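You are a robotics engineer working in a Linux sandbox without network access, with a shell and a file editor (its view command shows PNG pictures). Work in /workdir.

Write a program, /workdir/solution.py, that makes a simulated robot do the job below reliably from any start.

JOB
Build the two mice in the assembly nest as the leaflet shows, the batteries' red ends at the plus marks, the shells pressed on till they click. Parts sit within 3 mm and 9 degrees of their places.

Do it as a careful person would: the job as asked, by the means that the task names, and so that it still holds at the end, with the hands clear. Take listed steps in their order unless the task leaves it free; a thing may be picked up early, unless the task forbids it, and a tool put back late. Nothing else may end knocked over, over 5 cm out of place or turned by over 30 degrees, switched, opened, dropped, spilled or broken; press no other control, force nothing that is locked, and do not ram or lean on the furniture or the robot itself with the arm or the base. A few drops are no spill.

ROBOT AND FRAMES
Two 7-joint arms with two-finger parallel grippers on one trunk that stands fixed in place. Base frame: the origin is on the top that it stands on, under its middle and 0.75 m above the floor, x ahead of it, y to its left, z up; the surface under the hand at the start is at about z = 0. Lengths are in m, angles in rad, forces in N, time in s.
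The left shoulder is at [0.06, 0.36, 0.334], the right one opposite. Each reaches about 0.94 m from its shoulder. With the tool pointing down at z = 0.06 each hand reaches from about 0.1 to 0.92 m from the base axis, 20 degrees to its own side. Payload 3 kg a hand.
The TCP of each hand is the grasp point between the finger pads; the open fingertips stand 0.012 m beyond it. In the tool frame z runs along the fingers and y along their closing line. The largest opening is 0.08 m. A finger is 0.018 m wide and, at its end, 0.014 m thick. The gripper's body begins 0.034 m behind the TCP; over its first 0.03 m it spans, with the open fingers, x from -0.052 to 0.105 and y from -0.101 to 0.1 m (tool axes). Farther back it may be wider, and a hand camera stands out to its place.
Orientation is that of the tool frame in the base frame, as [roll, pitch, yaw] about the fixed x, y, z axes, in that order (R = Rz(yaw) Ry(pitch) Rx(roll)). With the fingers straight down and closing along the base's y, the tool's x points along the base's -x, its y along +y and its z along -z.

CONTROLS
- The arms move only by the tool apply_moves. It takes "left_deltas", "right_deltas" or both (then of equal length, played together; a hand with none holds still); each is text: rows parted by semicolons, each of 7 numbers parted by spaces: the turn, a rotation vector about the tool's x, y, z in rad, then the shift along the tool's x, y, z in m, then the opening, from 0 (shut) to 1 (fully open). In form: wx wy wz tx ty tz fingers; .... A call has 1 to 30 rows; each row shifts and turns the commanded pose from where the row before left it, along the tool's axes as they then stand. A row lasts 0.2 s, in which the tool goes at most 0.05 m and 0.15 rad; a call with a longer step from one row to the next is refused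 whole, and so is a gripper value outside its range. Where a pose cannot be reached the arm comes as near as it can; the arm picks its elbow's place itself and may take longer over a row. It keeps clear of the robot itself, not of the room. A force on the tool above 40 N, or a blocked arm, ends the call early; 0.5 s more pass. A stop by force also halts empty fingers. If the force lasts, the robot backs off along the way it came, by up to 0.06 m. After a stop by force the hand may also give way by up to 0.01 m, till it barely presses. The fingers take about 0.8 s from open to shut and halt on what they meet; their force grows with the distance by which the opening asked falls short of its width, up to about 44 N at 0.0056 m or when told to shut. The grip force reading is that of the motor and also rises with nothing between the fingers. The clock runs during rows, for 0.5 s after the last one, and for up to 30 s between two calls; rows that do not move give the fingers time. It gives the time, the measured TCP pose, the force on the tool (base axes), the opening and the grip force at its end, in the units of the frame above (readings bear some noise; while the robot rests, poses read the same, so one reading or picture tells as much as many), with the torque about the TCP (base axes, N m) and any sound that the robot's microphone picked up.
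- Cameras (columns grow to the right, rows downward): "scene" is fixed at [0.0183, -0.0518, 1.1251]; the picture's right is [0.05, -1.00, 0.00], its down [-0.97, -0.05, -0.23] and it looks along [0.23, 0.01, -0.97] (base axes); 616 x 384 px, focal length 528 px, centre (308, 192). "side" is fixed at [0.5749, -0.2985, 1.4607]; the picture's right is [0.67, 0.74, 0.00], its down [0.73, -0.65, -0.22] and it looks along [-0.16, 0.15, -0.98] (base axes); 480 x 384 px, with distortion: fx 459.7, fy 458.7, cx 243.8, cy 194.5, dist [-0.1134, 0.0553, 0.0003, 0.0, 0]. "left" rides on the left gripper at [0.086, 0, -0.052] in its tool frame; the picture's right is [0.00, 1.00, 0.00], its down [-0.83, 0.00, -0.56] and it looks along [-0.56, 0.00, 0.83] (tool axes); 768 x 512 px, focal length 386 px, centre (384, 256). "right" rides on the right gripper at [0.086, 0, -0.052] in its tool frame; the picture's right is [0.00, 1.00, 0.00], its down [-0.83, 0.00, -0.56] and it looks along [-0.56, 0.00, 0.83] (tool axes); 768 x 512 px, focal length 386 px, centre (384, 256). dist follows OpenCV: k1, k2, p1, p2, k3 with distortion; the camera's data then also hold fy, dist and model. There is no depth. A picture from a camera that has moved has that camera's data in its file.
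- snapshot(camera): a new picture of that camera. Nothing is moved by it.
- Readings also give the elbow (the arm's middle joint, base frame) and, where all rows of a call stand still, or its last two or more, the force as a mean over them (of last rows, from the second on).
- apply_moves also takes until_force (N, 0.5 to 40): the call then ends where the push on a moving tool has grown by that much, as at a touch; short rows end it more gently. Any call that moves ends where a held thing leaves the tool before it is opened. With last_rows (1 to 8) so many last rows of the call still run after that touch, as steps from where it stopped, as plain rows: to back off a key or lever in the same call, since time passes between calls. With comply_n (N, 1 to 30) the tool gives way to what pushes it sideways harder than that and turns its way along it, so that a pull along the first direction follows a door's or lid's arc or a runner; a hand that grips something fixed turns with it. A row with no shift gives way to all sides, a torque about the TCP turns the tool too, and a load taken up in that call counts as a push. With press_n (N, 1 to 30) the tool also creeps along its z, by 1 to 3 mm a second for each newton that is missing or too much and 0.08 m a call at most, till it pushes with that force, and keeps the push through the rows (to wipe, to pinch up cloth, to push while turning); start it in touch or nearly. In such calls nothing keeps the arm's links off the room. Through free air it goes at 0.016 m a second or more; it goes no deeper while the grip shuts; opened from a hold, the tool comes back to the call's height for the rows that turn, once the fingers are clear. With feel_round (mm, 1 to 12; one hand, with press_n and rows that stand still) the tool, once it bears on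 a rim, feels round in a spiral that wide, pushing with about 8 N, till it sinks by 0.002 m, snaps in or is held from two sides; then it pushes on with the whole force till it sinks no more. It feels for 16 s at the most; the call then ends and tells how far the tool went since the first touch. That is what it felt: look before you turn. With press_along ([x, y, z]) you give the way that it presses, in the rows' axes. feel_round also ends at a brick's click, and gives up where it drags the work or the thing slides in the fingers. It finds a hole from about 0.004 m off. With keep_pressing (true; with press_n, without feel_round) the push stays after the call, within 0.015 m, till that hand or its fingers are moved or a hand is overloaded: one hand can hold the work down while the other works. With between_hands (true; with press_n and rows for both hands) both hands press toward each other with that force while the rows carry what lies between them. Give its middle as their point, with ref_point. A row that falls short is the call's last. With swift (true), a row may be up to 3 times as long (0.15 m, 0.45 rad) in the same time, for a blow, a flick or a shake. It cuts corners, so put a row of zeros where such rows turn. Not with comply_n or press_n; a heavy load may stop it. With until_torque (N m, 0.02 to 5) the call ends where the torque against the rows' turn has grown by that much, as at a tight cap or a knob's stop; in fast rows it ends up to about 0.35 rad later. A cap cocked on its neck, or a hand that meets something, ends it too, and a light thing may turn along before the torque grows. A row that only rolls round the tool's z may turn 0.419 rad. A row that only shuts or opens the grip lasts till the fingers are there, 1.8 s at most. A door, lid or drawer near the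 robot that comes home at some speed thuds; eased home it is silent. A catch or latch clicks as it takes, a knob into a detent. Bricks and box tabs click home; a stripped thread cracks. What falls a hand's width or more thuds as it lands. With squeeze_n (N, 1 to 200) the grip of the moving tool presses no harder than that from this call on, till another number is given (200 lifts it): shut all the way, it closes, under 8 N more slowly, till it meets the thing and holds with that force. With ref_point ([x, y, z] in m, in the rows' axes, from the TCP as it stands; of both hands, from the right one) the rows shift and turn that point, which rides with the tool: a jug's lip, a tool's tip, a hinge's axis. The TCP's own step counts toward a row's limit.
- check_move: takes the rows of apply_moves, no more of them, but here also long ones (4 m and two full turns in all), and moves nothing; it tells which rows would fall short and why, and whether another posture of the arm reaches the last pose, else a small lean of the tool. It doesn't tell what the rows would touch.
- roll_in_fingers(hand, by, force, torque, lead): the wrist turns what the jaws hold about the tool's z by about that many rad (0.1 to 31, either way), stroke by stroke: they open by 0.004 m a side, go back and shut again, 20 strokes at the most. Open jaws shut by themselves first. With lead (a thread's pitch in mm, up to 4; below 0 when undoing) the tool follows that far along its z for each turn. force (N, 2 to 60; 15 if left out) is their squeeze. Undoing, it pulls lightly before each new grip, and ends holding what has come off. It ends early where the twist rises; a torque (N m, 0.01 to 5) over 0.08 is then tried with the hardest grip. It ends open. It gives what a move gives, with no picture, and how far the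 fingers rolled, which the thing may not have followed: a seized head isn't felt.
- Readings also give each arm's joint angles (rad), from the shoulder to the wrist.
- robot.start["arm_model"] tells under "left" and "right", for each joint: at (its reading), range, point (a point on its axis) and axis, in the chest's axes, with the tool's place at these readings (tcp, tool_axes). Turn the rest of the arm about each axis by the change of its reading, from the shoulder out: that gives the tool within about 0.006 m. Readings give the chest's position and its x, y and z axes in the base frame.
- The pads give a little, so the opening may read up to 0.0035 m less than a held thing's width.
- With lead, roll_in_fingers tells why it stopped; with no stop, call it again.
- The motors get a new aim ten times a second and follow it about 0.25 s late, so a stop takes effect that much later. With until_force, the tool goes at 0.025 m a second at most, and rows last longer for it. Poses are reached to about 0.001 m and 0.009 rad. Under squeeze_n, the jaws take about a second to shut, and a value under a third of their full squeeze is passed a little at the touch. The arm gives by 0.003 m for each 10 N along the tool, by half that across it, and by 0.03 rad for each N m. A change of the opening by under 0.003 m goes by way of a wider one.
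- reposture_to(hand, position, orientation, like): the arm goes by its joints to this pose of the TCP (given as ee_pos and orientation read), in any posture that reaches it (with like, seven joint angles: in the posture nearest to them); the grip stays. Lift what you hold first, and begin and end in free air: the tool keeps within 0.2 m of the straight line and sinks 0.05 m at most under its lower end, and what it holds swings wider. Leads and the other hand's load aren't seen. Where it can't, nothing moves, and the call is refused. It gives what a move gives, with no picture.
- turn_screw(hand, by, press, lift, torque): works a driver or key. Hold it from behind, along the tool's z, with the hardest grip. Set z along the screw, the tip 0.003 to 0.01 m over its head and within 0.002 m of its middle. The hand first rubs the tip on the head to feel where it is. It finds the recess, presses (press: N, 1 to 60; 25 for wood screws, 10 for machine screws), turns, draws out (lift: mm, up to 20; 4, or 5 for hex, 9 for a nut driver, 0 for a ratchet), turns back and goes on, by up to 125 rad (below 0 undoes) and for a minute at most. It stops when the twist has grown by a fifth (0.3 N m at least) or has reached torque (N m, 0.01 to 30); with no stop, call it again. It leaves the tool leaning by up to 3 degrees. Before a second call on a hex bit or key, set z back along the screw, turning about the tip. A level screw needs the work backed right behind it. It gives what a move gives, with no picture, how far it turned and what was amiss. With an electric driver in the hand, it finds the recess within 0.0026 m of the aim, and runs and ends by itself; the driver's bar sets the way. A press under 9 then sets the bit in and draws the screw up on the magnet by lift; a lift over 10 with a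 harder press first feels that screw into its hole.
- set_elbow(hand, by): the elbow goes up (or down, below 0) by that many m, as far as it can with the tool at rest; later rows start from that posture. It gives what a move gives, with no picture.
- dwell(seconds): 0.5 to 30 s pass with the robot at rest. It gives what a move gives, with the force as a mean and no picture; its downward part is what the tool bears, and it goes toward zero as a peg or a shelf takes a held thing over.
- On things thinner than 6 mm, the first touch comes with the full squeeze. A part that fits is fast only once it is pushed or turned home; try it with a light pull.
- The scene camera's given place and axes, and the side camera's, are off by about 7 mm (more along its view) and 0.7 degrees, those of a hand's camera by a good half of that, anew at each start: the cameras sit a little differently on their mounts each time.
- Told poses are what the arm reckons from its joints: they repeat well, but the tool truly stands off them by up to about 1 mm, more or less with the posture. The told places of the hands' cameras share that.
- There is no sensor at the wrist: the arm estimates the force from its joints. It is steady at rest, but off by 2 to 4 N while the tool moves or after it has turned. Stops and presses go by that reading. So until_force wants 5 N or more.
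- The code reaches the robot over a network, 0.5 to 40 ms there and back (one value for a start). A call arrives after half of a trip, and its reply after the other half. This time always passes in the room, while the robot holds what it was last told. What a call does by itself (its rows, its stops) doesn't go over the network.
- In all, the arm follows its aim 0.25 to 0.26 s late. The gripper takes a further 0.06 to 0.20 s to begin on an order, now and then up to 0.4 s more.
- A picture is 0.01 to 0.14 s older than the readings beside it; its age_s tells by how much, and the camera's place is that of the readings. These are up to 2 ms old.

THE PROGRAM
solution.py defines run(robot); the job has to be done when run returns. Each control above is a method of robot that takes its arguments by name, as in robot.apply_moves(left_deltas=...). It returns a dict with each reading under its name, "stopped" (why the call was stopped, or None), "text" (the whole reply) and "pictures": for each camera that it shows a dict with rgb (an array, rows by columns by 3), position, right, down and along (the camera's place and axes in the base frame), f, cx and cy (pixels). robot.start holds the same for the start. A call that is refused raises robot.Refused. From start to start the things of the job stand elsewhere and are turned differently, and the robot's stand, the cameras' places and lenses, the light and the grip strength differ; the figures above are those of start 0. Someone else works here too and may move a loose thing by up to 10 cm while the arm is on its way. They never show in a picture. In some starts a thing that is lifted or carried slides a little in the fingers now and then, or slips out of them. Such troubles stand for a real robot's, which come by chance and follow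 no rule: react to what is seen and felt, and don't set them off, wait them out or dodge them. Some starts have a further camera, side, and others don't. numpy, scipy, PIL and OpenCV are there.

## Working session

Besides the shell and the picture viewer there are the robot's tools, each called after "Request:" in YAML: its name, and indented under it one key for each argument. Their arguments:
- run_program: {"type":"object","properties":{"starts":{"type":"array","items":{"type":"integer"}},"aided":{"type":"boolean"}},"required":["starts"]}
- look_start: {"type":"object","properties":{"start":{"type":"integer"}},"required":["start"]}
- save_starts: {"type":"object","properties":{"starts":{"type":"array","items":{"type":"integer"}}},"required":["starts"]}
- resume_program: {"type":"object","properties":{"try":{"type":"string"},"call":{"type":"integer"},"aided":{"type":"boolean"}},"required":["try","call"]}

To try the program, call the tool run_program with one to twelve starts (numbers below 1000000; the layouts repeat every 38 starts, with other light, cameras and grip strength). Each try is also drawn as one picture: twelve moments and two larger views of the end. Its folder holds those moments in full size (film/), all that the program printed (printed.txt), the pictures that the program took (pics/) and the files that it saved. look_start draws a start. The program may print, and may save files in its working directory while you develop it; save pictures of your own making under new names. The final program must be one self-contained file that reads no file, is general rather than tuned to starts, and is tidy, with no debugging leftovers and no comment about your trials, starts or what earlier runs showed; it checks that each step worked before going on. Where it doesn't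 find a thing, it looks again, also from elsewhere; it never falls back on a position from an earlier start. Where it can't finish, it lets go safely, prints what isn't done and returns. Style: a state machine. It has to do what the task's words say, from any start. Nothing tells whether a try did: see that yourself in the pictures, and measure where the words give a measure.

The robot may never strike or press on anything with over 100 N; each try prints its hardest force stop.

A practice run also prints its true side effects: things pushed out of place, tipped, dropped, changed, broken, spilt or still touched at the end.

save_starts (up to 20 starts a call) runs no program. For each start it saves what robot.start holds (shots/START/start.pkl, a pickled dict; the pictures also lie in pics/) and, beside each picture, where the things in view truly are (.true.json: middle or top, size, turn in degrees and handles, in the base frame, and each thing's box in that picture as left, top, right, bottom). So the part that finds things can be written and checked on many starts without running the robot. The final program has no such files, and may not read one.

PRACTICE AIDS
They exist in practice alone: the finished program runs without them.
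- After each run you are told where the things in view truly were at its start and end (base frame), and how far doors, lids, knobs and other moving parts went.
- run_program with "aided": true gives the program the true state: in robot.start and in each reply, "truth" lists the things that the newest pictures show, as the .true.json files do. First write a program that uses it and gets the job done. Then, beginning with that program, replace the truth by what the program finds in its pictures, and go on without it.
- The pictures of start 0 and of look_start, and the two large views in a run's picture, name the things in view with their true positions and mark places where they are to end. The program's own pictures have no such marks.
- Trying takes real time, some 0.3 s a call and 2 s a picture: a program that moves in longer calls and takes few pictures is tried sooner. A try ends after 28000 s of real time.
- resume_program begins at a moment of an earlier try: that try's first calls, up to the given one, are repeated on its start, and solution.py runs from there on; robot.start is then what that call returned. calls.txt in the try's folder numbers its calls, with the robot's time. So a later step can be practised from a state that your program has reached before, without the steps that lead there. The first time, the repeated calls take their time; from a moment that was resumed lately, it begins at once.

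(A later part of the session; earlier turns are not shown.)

Request:
run_program:
  starts: [13,14,15,16,17,18,19,20,21,22,23,24]
  aided: true

```text
start 13: the program ran to its end; ended at 24 s after 20 calls; force stops 0; side effects: none; picture: runs/016_start13/film.png
truly, at the start (base frame, m): white mouse base middle [0.284, 0.365, 0.008], turned -59.0 degrees; circuit board middle [0.15, 0.076, 0.009], turned -42.0 degrees; red-tipped battery middle [0.436, -0.105, 0.013], turned 145.0 degrees; blue mouse base middle [0.381, -0.215, 0.008], turned -73.0 degrees; circuit board middle [0.167, -0.267, 0.009], turned 16.0 degrees; red-tipped battery middle [0.192, -0.032, 0.005], turned -62.0 degrees; small receiver middle [0.487, -0.158, 0.009], turned -175.0 degrees; white button shell middle [0.53, 0.338, 0.015], turned 13.0 degrees; white battery cover middle [0.408, 0.114, 0.015], turned 17.0 degrees; blue button shell middle [0.383, -0.347, 0.015], turned -174.0 degrees; blue battery cover middle [0.561, -0.405, 0.015], turned 165.0 degrees; leaflet middle [0.619, -0.06, 0.133], turned -90.0 degrees; parts holder middle [0.266, -0.27, 0.014], turned -90.0 degrees
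truly, at the end (base frame, m): white mouse base middle [0.284, 0.365, 0.008], turned -59.0 degrees; circuit board middle [0.15, 0.076, 0.009], turned -42.0 degrees; scroll wheel middle [0.197, 0.134, 0.026], turned -63.0 degrees; red-tipped battery middle [0.436, -0.105, 0.013], turned 145.0 degrees; small receiver middle [0.202, -0.186, 0.009], turned 133.0 degrees; blue mouse base middle [0.381, -0.215, 0.008], turned -73.0 degrees; circuit board middle [0.167, -0.267, 0.009], turned 16.0 degrees; red-tipped battery middle [0.192, -0.032, 0.005], turned -62.0 degrees; small receiver middle [0.487, -0.158, 0.009], turned -175.0 degrees; white button shell middle [0.53, 0.338, 0.015], turned 13.0 degrees; white battery cover middle [0.408, 0.114, 0.015], turned 17.0 degrees; blue button shell middle [0.383, -0.347, 0.015], turned -174.0 degrees; blue battery cover middle [0.561, -0.405, 0.015], turned 165.0 degrees; parts holder middle [0.266, -0.27, 0.014], turned -90.0 degrees
joint err 0.050013251091103106
t 25

start 14: the program ran to its end; ended at 23 s after 20 calls; force stops 0; side effects: none; picture: runs/016_start14/film.png
truly, at the start (base frame, m): white mouse base middle [0.366, 0.326, 0.008], turned -98.0 degrees; circuit board middle [0.43, 0.591, 0.009], turned -43.0 degrees; scroll wheel middle [0.248, 0.356, 0.026], turned -89.0 degrees; red-tipped battery middle [0.407, 0.144, 0.013], turned -146.0 degrees; small receiver middle [0.422, 0.443, 0.009], turned -32.0 degrees; blue mouse base middle [0.187, 0.183, 0.008], turned -49.0 degrees; circuit board middle [0.115, 0.022, 0.009], turned 94.0 degrees; red-tipped battery middle [0.298, -0.119, 0.005], turned 42.0 degrees; small receiver middle [0.389, -0.28, 0.009], turned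 -63.0 degrees; white button shell middle [0.343, 0.446, 0.015], turned -76.0 degrees; white battery cover middle [0.338, 0.545, 0.015], turned 171.0 degrees; blue button shell middle [0.378, -0.066, 0.015], turned 178.0 degrees; blue battery cover middle [0.486, -0.265, 0.015], turned -149.0 degrees; leaflet middle [0.614, 0.107, 0.133], turned -90.0 degrees; parts holder middle [0.189, -0.074, 0.014], turned -81.0 degrees
truly, at the end (base frame, m): white mouse base middle [0.366, 0.326, 0.008], turned -98.0 degrees; circuit board middle [0.43, 0.591, 0.009], turned -43.0 degrees; scroll wheel middle [0.248, 0.356, 0.026], turned -89.0 degrees; red-tipped battery middle [0.407, 0.144, 0.013], turned -146.0 degrees; small receiver middle [0.422, 0.443, 0.009], turned -32.0 degrees; blue mouse base middle [0.187, 0.183, 0.008], turned -49.0 degrees; circuit board middle [0.115, 0.022, 0.009], turned 94.0 degrees; scroll wheel middle [0.189, -0.074, 0.026], turned -81.0 degrees; red-tipped battery middle [0.298, -0.119, 0.005], turned 42.0 degrees; white button shell middle [0.343, 0.446, 0.015], turned -76.0 degrees; white battery cover middle [0.338, 0.545, 0.015], turned 171.0 degrees; blue button shell middle [0.378, -0.066, 0.015], turned 178.0 degrees; blue battery cover middle [0.486, -0.265, 0.015], turned -149.0 degrees
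joint err 0.05040643418895774
t 30

start 15: the program ran to its end; ended at 24 s after 20 calls; force stops 0; side effects: none; picture: runs/016_start15/film.png
truly, at the start (base frame, m): white mouse base middle [0.393, 0.219, 0.008], turned -75.0 degrees; circuit board middle [0.444, 0.034, 0.017], turned 120.0 degrees; scroll wheel middle [0.271, 0.238, 0.026], turned -89.0 degrees; red-tipped battery middle [0.493, 0.316, 0.005], turned 82.0 degrees; small receiver middle [0.265, 0.111, 0.009], turned -97.0 degrees; blue mouse base middle [0.146, -0.075, 0.008], turned 34.0 degrees; circuit board middle [0.301, -0.19, 0.009], turned 59.0 degrees; scroll wheel middle [0.246, -0.294, 0.026], turned -84.0 degrees; red-tipped battery middle [0.325, -0.434, 0.005], turned 19.0 degrees; small receiver middle [0.202, -0.183, 0.009], turned 20.0 degrees; white button shell middle [0.301, 0.377, 0.015], turned 54.0 degrees; white battery cover middle [0.104, 0.113, 0.015], turned -98.0 degrees; blue button shell middle [0.46, -0.155, 0.015], turned 22.0 degrees; blue battery cover middle [0.421, -0.306, 0.015], turned 72.0 degrees; leaflet middle [0.619, -0.01, 0.133], turned -90.0 degrees; parts holder middle [0.246, -0.294, 0.014], turned -84.0 degrees
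truly, at the end (base frame, m): white mouse base middle [0.393, 0.219, 0.008], turned -75.0 degrees; circuit board middle [0.444, 0.034, 0.017], turned 120.0 degrees; scroll wheel middle [0.271, 0.238, 0.026], turned -89.0 degrees; red-tipped battery middle [0.493, 0.316, 0.005], turned 82.0 degrees; small receiver middle [0.265, 0.111, 0.009], turned -97.0 degrees; blue mouse base middle [0.146, -0.075, 0.008], turned 34.0 degrees; circuit board middle [0.301, -0.19, 0.009], turned 59.0 degrees; scroll wheel middle [0.246, -0.294, 0.026], turned -84.0 degrees; red-tipped battery middle [0.325, -0.434, 0.005], turned 19.0 degrees; small receiver middle [0.202, -0.183, 0.009], turned 20.0 degrees; white button shell middle [0.301, 0.377, 0.015], turned 54.0 degrees; white battery cover middle [0.104, 0.113, 0.015], turned -98.0 degrees; blue button shell middle [0.46, -0.155, 0.015], turned 22.0 degrees; blue battery cover middle [0.421, -0.306, 0.015], turned 72.0 degrees; parts holder middle [0.246, -0.294, 0.014], turned -84.0 degrees
joint err 0.053563597096869864
t 28

start 16: the program ran to its end; ended at 23 s after 20 calls; force stops 0; side effects: none; picture: runs/016_start16/film.png
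truly, at the start (base frame, m): white mouse base middle [0.41, 0.225, 0.008], turned -94.0 degrees; circuit board middle [0.193, 0.185, 0.009], turned 108.0 degrees; scroll wheel middle [0.295, 0.274, 0.026], turned -86.0 degrees; red-tipped battery middle [0.197, 0.019, 0.005], turned 175.0 degrees; small receiver middle [0.198, 0.314, 0.009], turned -55.0 degrees; blue mouse base middle [0.409, -0.105, 0.008], turned -84.0 degrees; circuit board middle [0.251, -0.045, 0.009], turned -58.0 degrees; scroll wheel middle [0.281, -0.209, 0.026], turned -90.0 degrees; red-tipped battery middle [0.215, -0.194, 0.005], turned 74.0 degrees; small receiver middle [0.461, -0.279, 0.009], turned 110.0 degrees; white button shell middle [0.42, 0.354, 0.015], turned 141.0 degrees; white battery cover middle [0.277, 0.419, 0.015], turned 30.0 degrees; blue button shell middle [0.396, -0.19, 0.015], turned -26.0 degrees; blue battery cover middle [0.573, -0.342, 0.015], turned 163.0 degrees; leaflet middle [0.6, 0.054, 0.133], turned -84.0 degrees; parts holder middle [0.295, 0.274, 0.014], turned -86.0 degrees
truly, at the end (base frame, m): white mouse base middle [0.41, 0.225, 0.008], turned -94.0 degrees; circuit board middle [0.193, 0.185, 0.009], turned 108.0 degrees; scroll wheel middle [0.295, 0.274, 0.026], turned -86.0 degrees; red-tipped battery middle [0.197, 0.019, 0.005], turned 175.0 degrees; small receiver middle [0.198, 0.314, 0.009], turned -55.0 degrees; blue mouse base middle [0.409, -0.105, 0.008], turned -84.0 degrees; circuit board middle [0.251, -0.045, 0.009], turned -58.0 degrees; scroll wheel middle [0.281, -0.209, 0.026], turned -90.0 degrees; red-tipped battery middle [0.215, -0.194, 0.005], turned 74.0 degrees; small receiver middle [0.461, -0.279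, 0.009], turned 110.0 degrees; white button shell middle [0.42, 0.354, 0.015], turned 141.0 degrees; white battery cover middle [0.277, 0.419, 0.015], turned 30.0 degrees; blue button shell middle [0.396, -0.19, 0.015], turned -26.0 degrees; blue battery cover middle [0.573, -0.342, 0.015], turned 163.0 degrees
t 29

start 17: the program ran to its end; ended at 23 s after 20 calls; force stops 0; side effects: none; picture: runs/016_start17/film.png
truly, at the start (base frame, m): white mouse base middle [0.134, 0.177, 0.008], turned -101.0 degrees; circuit board middle [0.499, 0.342, 0.009], turned -16.0 degrees; scroll wheel middle [0.28, 0.185, 0.026], turned -90.0 degrees; red-tipped battery middle [0.372, -0.055, 0.013], turned -100.0 degrees; small receiver middle [0.379, 0.255, 0.009], turned 122.0 degrees; blue mouse base middle [0.394, -0.226, 0.008], turned 74.0 degrees; circuit board middle [0.439, -0.006, 0.017], turned 51.0 degrees; scroll wheel middle [0.236, -0.334, 0.026], turned -71.0 degrees; red-tipped battery middle [0.366, -0.495, 0.005], turned -107.0 degrees; small receiver middle [0.141, -0.107, 0.009], turned 31.0 degrees; white button shell middle [0.138, 0.039, 0.015], turned -163.0 degrees; white battery cover middle [0.401, 0.352, 0.015], turned -109.0 degrees; blue button shell middle [0.631, -0.31, 0.015], turned -167.0 degrees; blue battery cover middle [0.403, -0.371, 0.015], turned 9.0 degrees; leaflet middle [0.605, -0.026, 0.133], turned -89.0 degrees; parts holder middle [0.236, -0.334, 0.014], turned -71.0 degrees
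truly, at the end (base frame, m): white mouse base middle [0.134, 0.177, 0.008], turned -101.0 degrees; circuit board middle [0.499, 0.342, 0.009], turned -16.0 degrees; scroll wheel middle [0.28, 0.185, 0.026], turned -90.0 degrees; red-tipped battery middle [0.372, -0.055, 0.013], turned -100.0 degrees; small receiver middle [0.379, 0.255, 0.009], turned 122.0 degrees; blue mouse base middle [0.394, -0.226, 0.008], turned 74.0 degrees; circuit board middle [0.439, -0.006, 0.017], turned 51.0 degrees; scroll wheel middle [0.236, -0.334, 0.026], turned -71.0 degrees; red-tipped battery middle [0.366, -0.495, 0.005], turned -107.0 degrees; small receiver middle [0.141, -0.107, 0.009], turned 31.0 degrees; white button shell middle [0.138, 0.039, 0.015], turned -163.0 degrees; white battery cover middle [0.401, 0.352, 0.015], turned -109.0 degrees; blue button shell middle [0.631, -0.31, 0.015], turned -167.0 degrees; blue battery cover middle [0.403, -0.371, 0.015], turned 9.0 degrees; parts holder middle [0.236, -0.334, 0.014], turned -71.0 degrees
joint err 0.051379679034939785
t 25

start 18: the program ran to its end; ended at 23 s after 20 calls; force stops 0; side effects: none; picture: runs/016_start18/film.png
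truly, at the start (base frame, m): white mouse base middle [0.392, 0.23, 0.008], turned -84.0 degrees; circuit board middle [0.481, 0.335, 0.009], turned -91.0 degrees; scroll wheel middle [0.28, 0.285, 0.026], turned -90.0 degrees; red-tipped battery middle [0.366, 0.027, 0.013], turned -141.0 degrees; small receiver middle [0.215, 0.1, 0.009], turned 113.0 degrees; blue mouse base middle [0.409, -0.127, 0.008], turned -83.0 degrees; circuit board middle [0.335, -0.361, 0.009], turned -128.0 degrees; scroll wheel middle [0.267, -0.187, 0.026], turned -97.0 degrees; red-tipped battery middle [0.163, -0.184, 0.005], turned 134.0 degrees; small receiver middle [0.238, -0.053, 0.009], turned -53.0 degrees; white button shell middle [0.526, 0.413, 0.015], turned -98.0 degrees; white battery cover middle [0.184, 0.336, 0.015], turned -100.0 degrees; blue button shell middle [0.43, -0.247, 0.015], turned -145.0 degrees; blue battery cover middle [0.592, -0.344, 0.015], turned -22.0 degrees; leaflet middle [0.592, 0.019, 0.133], turned -89.0 degrees; parts holder middle [0.28, 0.285, 0.014], turned -90.0 degrees
truly, at the end (base frame, m): white mouse base middle [0.392, 0.23, 0.008], turned -84.0 degrees; circuit board middle [0.481, 0.335, 0.009], turned -91.0 degrees; scroll wheel middle [0.28, 0.285, 0.026], turned -90.0 degrees; red-tipped battery middle [0.366, 0.027, 0.013], turned -141.0 degrees; small receiver middle [0.215, 0.1, 0.009], turned 113.0 degrees; blue mouse base middle [0.409, -0.127, 0.008], turned -83.0 degrees; circuit board middle [0.335, -0.361, 0.009], turned -128.0 degrees; scroll wheel middle [0.267, -0.187, 0.026], turned -97.0 degrees; red-tipped battery middle [0.163, -0.184, 0.005], turned 134.0 degrees; small receiver middle [0.238, -0.053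, 0.009], turned -53.0 degrees; white button shell middle [0.526, 0.413, 0.015], turned -98.0 degrees; white battery cover middle [0.184, 0.336, 0.015], turned -100.0 degrees; blue button shell middle [0.43, -0.247, 0.015], turned -145.0 degrees; blue battery cover middle [0.592, -0.344, 0.015], turned -22.0 degrees
t 27

start 19: the program ran to its end; ended at 25 s after 20 calls; force stops 0; side effects: none; picture: runs/016_start19/film.png
truly, at the start (base frame, m): white mouse base middle [0.297, 0.261, 0.008], turned -104.0 degrees; circuit board middle [0.186, 0.038, 0.009], turned 152.0 degrees; scroll wheel middle [0.167, 0.208, 0.026], turned -98.0 degrees; red-tipped battery middle [0.483, 0.109, 0.005], turned -105.0 degrees; small receiver middle [0.346, 0.195, 0.009], turned -157.0 degrees; blue mouse base middle [0.513, -0.245, 0.008], turned 14.0 degrees; circuit board middle [0.486, 0.051, 0.009], turned 163.0 degrees; scroll wheel middle [0.258, -0.221, 0.026], turned -103.0 degrees; red-tipped battery middle [0.295, -0.416, 0.005], turned 59.0 degrees; small receiver middle [0.235, -0.02, 0.009], turned 171.0 degrees; white button shell middle [0.458, 0.245, 0.015], turned -64.0 degrees; white battery cover middle [0.345, 0.479, 0.015], turned 109.0 degrees; blue button shell middle [0.387, -0.255, 0.015], turned -93.0 degrees; blue battery cover middle [0.449, -0.401, 0.015], turned -57.0 degrees; leaflet middle [0.619, 0.04, 0.133], turned -90.0 degrees
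truly, at the end (base frame, m): white mouse base middle [0.297, 0.261, 0.008], turned -104.0 degrees; circuit board middle [0.186, 0.038, 0.009], turned 152.0 degrees; scroll wheel middle [0.167, 0.208, 0.026], turned -98.0 degrees; red-tipped battery middle [0.483, 0.109, 0.005], turned -105.0 degrees; small receiver middle [0.346, 0.195, 0.009], turned -157.0 degrees; blue mouse base middle [0.513, -0.245, 0.008], turned 14.0 degrees; circuit board middle [0.486, 0.051, 0.009], turned 163.0 degrees; scroll wheel middle [0.258, -0.221, 0.026], turned -103.0 degrees; red-tipped battery middle [0.295, -0.416, 0.005], turned 59.0 degrees; small receiver middle [0.235, -0.02, 0.009], turned 171.0 degrees; white button shell middle [0.458, 0.245, 0.015], turned -64.0 degrees; white battery cover middle [0.345, 0.479, 0.015], turned 109.0 degrees; blue button shell middle [0.387, -0.255, 0.015], turned -93.0 degrees; blue battery cover middle [0.449, -0.401, 0.015], turned -57.0 degrees
joint err 0.058707602922683955
joint err 0.05022909378046536
t 26

start 20: the program ran to its end; ended at 28 s after 21 calls; force stops 0; side effects: none; picture: runs/016_start20/film.png
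truly, at the start (base frame, m): white mouse base middle [0.409, -0.088, 0.008], turned -88.0 degrees; circuit board middle [0.504, 0.14, 0.009], turned 88.0 degrees; scroll wheel middle [0.275, 0.012, 0.026], turned -96.0 degrees; red-tipped battery middle [0.288, 0.159, 0.005], turned 160.0 degrees; small receiver middle [0.109, -0.217, 0.009], turned -149.0 degrees; blue mouse base middle [0.231, -0.173, 0.008], turned 1.0 degrees; circuit board middle [0.2, -0.238, 0.012], turned 29.0 degrees; red-tipped battery middle [0.072, -0.479, 0.005], turned 36.0 degrees; small receiver middle [0.56, -0.6, 0.009], turned 88.0 degrees; white button shell middle [0.402, 0.029, 0.015], turned -99.0 degrees; white battery cover middle [0.111, 0.006, 0.015], turned 121.0 degrees; blue button shell middle [0.436, -0.485, 0.015], turned -116.0 degrees; blue battery cover middle [0.388, -0.754, 0.015], turned 26.0 degrees; leaflet middle [0.595, -0.222, 0.133], turned -91.0 degrees; parts holder middle [0.203, -0.422, 0.014], turned -85.0 degrees; parts holder middle [0.275, 0.012, 0.014], turned -96.0 degrees
truly, at the end (base frame, m): white mouse base middle [0.409, -0.088, 0.008], turned -88.0 degrees; circuit board middle [0.504, 0.14, 0.009], turned 88.0 degrees; scroll wheel middle [0.275, 0.012, 0.026], turned -96.0 degrees; red-tipped battery middle [0.288, 0.159, 0.005], turned 160.0 degrees; small receiver middle [0.109, -0.217, 0.009], turned -149.0 degrees; blue mouse base middle [0.231, -0.173, 0.008], turned 1.0 degrees; circuit board middle [0.2, -0.238, 0.012], turned 29.0 degrees; scroll wheel middle [0.204, -0.422, 0.026], turned -85.0 degrees; red-tipped battery middle [0.072, -0.479, 0.005], turned 36.0 degrees; small receiver middle [0.56, -0.6, 0.009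], turned 88.0 degrees; white button shell middle [0.402, 0.029, 0.015], turned -99.0 degrees; white battery cover middle [0.111, 0.006, 0.015], turned 121.0 degrees; blue button shell middle [0.436, -0.485, 0.015], turned -116.0 degrees; blue battery cover middle [0.388, -0.754, 0.015], turned 26.0 degrees; parts holder middle [0.203, -0.422, 0.014], turned -85.0 degrees; leaflet middle [0.595, -0.222, 0.133], turned -91.0 degrees
t 29

start 21: the program ran to its end; ended at 24 s after 20 calls; force stops 0; side effects: none; picture: runs/016_start21/film.png
truly, at the start (base frame, m): white mouse base middle [0.222, 0.007, 0.008], turned 180.0 degrees; circuit board middle [0.387, 0.481, 0.009], turned -68.0 degrees; scroll wheel middle [0.207, 0.213, 0.026], turned -105.0 degrees; red-tipped battery middle [0.57, 0.529, 0.005], turned 47.0 degrees; small receiver middle [0.225, 0.392, 0.009], turned 40.0 degrees; blue mouse base middle [0.391, -0.108, 0.008], turned -87.0 degrees; circuit board middle [0.467, -0.007, 0.013], turned -127.0 degrees; scroll wheel middle [0.271, -0.174, 0.026], turned -93.0 degrees; red-tipped battery middle [0.159, -0.298, 0.005], turned 47.0 degrees; small receiver middle [0.266, -0.293, 0.009], turned 99.0 degrees; white button shell middle [0.365, 0.248, 0.015], turned 162.0 degrees; white battery cover middle [0.358, 0.369, 0.015], turned 168.0 degrees; blue button shell middle [0.5, -0.172, 0.015], turned -68.0 degrees; blue battery cover middle [0.403, -0.338, 0.015], turned 100.0 degrees; leaflet middle [0.619, 0.09, 0.133], turned -90.0 degrees; parts holder middle [0.271, -0.174, 0.014], turned -93.0 degrees
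truly, at the end (base frame, m): white mouse base middle [0.222, 0.007, 0.008], turned 180.0 degrees; circuit board middle [0.387, 0.481, 0.009], turned -68.0 degrees; scroll wheel middle [0.207, 0.213, 0.026], turned -105.0 degrees; red-tipped battery middle [0.57, 0.529, 0.005], turned 47.0 degrees; small receiver middle [0.225, 0.392, 0.009], turned 40.0 degrees; blue mouse base middle [0.391, -0.108, 0.008], turned -87.0 degrees; circuit board middle [0.467, -0.007, 0.013], turned -127.0 degrees; scroll wheel middle [0.271, -0.174, 0.026], turned -93.0 degrees; red-tipped battery middle [0.159, -0.298, 0.005], turned 47.0 degrees; small receiver middle [0.266, -0.293, 0.009], turned 99.0 degrees; white button shell middle [0.365, 0.248, 0.015], turned 162.0 degrees; white battery cover middle [0.358, 0.369, 0.015], turned 168.0 degrees; blue button shell middle [0.5, -0.172, 0.015], turned -68.0 degrees; blue battery cover middle [0.403, -0.338, 0.015], turned 100.0 degrees
t 26

start 22: the program ran to its end; ended at 23 s after 20 calls; force stops 0; side effects: none; picture: runs/016_start22/film.png
truly, at the start (base frame, m): white mouse base middle [0.329, 0.263, 0.008], turned -127.0 degrees; circuit board middle [0.246, 0.494, 0.009], turned -25.0 degrees; scroll wheel middle [0.173, 0.301, 0.026], turned -86.0 degrees; red-tipped battery middle [0.19, 0.069, 0.005], turned -111.0 degrees; small receiver middle [0.419, 0.232, 0.009], turned 111.0 degrees; blue mouse base middle [0.225, -0.394, 0.008], turned 59.0 degrees; circuit board middle [0.32, -0.046, 0.013], turned 149.0 degrees; scroll wheel middle [0.231, -0.15, 0.026], turned -93.0 degrees; red-tipped battery middle [0.325, -0.152, 0.005], turned -136.0 degrees; small receiver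 middle [0.157, 0.026, 0.009], turned 11.0 degrees; white button shell middle [0.376, 0.377, 0.015], turned -24.0 degrees; white battery cover middle [0.272, 0.386, 0.015], turned 30.0 degrees; blue button shell middle [0.429, -0.107, 0.015], turned 80.0 degrees; blue battery cover middle [0.057, -0.108, 0.015], turned 158.0 degrees; leaflet middle [0.542, 0.16, 0.133], turned -89.0 degrees; parts holder middle [0.231, -0.15, 0.014], turned -93.0 degrees
truly, at the end (base frame, m): white mouse base middle [0.329, 0.263, 0.008], turned -127.0 degrees; circuit board middle [0.246, 0.494, 0.009], turned -25.0 degrees; scroll wheel middle [0.173, 0.301, 0.026], turned -86.0 degrees; red-tipped battery middle [0.19, 0.069, 0.005], turned -111.0 degrees; small receiver middle [0.419, 0.232, 0.009], turned 111.0 degrees; blue mouse base middle [0.225, -0.394, 0.008], turned 59.0 degrees; circuit board middle [0.32, -0.046, 0.013], turned 149.0 degrees; scroll wheel middle [0.231, -0.15, 0.026], turned -93.0 degrees; red-tipped battery middle [0.325, -0.152, 0.005], turned -136.0 degrees; small receiver middle [0.157, 0.026, 0.009], turned 11.0 degrees; white button shell middle [0.376, 0.377, 0.015], turned -24.0 degrees; white battery cover middle [0.272, 0.386, 0.015], turned 30.0 degrees; blue button shell middle [0.429, -0.107, 0.015], turned 80.0 degrees; blue battery cover middle [0.057, -0.108, 0.015], turned 158.0 degrees
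t 28

start 23: the program ran to its end; ended at 24 s after 20 calls; force stops 0; side effects: none; picture: runs/016_start23/film.png
truly, at the start (base frame, m): white mouse base middle [0.427, 0.187, 0.008], turned -96.0 degrees; circuit board middle [0.448, 0.492, 0.009], turned -27.0 degrees; scroll wheel middle [0.307, 0.334, 0.026], turned -70.0 degrees; red-tipped battery middle [0.447, 0.425, 0.005], turned -48.0 degrees; small receiver middle [0.453, -0.063, 0.009], turned -166.0 degrees; blue mouse base middle [0.535, -0.347, 0.008], turned 159.0 degrees; circuit board middle [0.221, -0.338, 0.009], turned -63.0 degrees; scroll wheel middle [0.267, -0.166, 0.026], turned -83.0 degrees; red-tipped battery middle [0.4, -0.318, 0.005], turned -51.0 degrees; small receiver middle [0.484, -0.035, 0.009], turned 81.0 degrees; white button shell middle [0.229, 0.148, 0.015], turned -26.0 degrees; white battery cover middle [0.489, 0.314, 0.015], turned 84.0 degrees; blue button shell middle [0.422, -0.134, 0.015], turned 26.0 degrees; blue battery cover middle [0.409, -0.226, 0.015], turned 32.0 degrees; leaflet middle [0.619, 0.04, 0.133], turned -90.0 degrees; parts holder middle [0.307, 0.334, 0.014], turned -70.0 degrees
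truly, at the end (base frame, m): white mouse base middle [0.427, 0.187, 0.008], turned -96.0 degrees; circuit board middle [0.448, 0.492, 0.009], turned -27.0 degrees; scroll wheel middle [0.307, 0.334, 0.026], turned -70.0 degrees; red-tipped battery middle [0.447, 0.425, 0.005], turned -48.0 degrees; small receiver middle [0.453, -0.063, 0.009], turned -166.0 degrees; blue mouse base middle [0.535, -0.347, 0.008], turned 159.0 degrees; circuit board middle [0.221, -0.338, 0.009], turned -63.0 degrees; scroll wheel middle [0.267, -0.166, 0.026], turned -83.0 degrees; red-tipped battery middle [0.4, -0.318, 0.005], turned -51.0 degrees; small receiver middle [0.484, -0.035, 0.009], turned 81.0 degrees; white button shell middle [0.229, 0.148, 0.015], turned -26.0 degrees; white battery cover middle [0.489, 0.314, 0.015], turned 84.0 degrees; blue button shell middle [0.422, -0.134, 0.015], turned 26.0 degrees; blue battery cover middle [0.409, -0.226, 0.015], turned 32.0 degrees
joint err 0.05310520702030275
t 26

start 24: the program ran to its end; ended at 23 s after 20 calls; force stops 0; side effects: none; picture: runs/016_start24/film.png
truly, at the start (base frame, m): white mouse base middle [0.38, 0.306, 0.008], turned 61.0 degrees; circuit board middle [0.322, 0.291, 0.013], turned 169.0 degrees; scroll wheel middle [0.23, 0.335, 0.026], turned -90.0 degrees; red-tipped battery middle [0.015, 0.2, 0.005], turned 91.0 degrees; small receiver middle [0.264, 0.454, 0.009], turned 119.0 degrees; blue mouse base middle [0.375, -0.094, 0.008], turned 122.0 degrees; circuit board middle [0.315, -0.141, 0.012], turned 4.0 degrees; scroll wheel middle [0.231, -0.124, 0.026], turned -83.0 degrees; red-tipped battery middle [0.14, -0.06, 0.005], turned 152.0 degrees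; small receiver middle [0.383, -0.251, 0.009], turned 162.0 degrees; white button shell middle [0.197, 0.085, 0.015], turned -55.0 degrees; white battery cover middle [0.467, 0.468, 0.015], turned -7.0 degrees; blue button shell middle [0.416, -0.194, 0.015], turned 7.0 degrees; blue battery cover middle [0.269, -0.292, 0.015], turned -140.0 degrees; leaflet middle [0.56, 0.083, 0.133], turned -89.0 degrees; parts holder middle [0.23, -0.124, 0.014], turned -83.0 degrees
truly, at the end (base frame, m): white mouse base middle [0.38, 0.306, 0.008], turned 61.0 degrees; circuit board middle [0.322, 0.291, 0.013], turned 169.0 degrees; scroll wheel middle [0.23, 0.335, 0.026], turned -90.0 degrees; red-tipped battery middle [0.015, 0.2, 0.005], turned 91.0 degrees; small receiver middle [0.264, 0.454, 0.009], turned 119.0 degrees; blue mouse base middle [0.375, -0.094, 0.008], turned 122.0 degrees; circuit board middle [0.315, -0.141, 0.012], turned 4.0 degrees; scroll wheel middle [0.231, -0.124, 0.026], turned -83.0 degrees; red-tipped battery middle [0.14, -0.06, 0.005], turned 152.0 degrees; small receiver middle [0.383, -0.251, 0.009], turned 162.0 degrees; white button shell middle [0.197, 0.085, 0.015], turned -55.0 degrees; white battery cover middle [0.467, 0.468, 0.015], turned -7.0 degrees; blue button shell middle [0.416, -0.194, 0.015], turned 7.0 degrees; blue battery cover middle [0.269, -0.292, 0.015], turned -140.0 degrees
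joint err 0.051325085291492045
t 28
```

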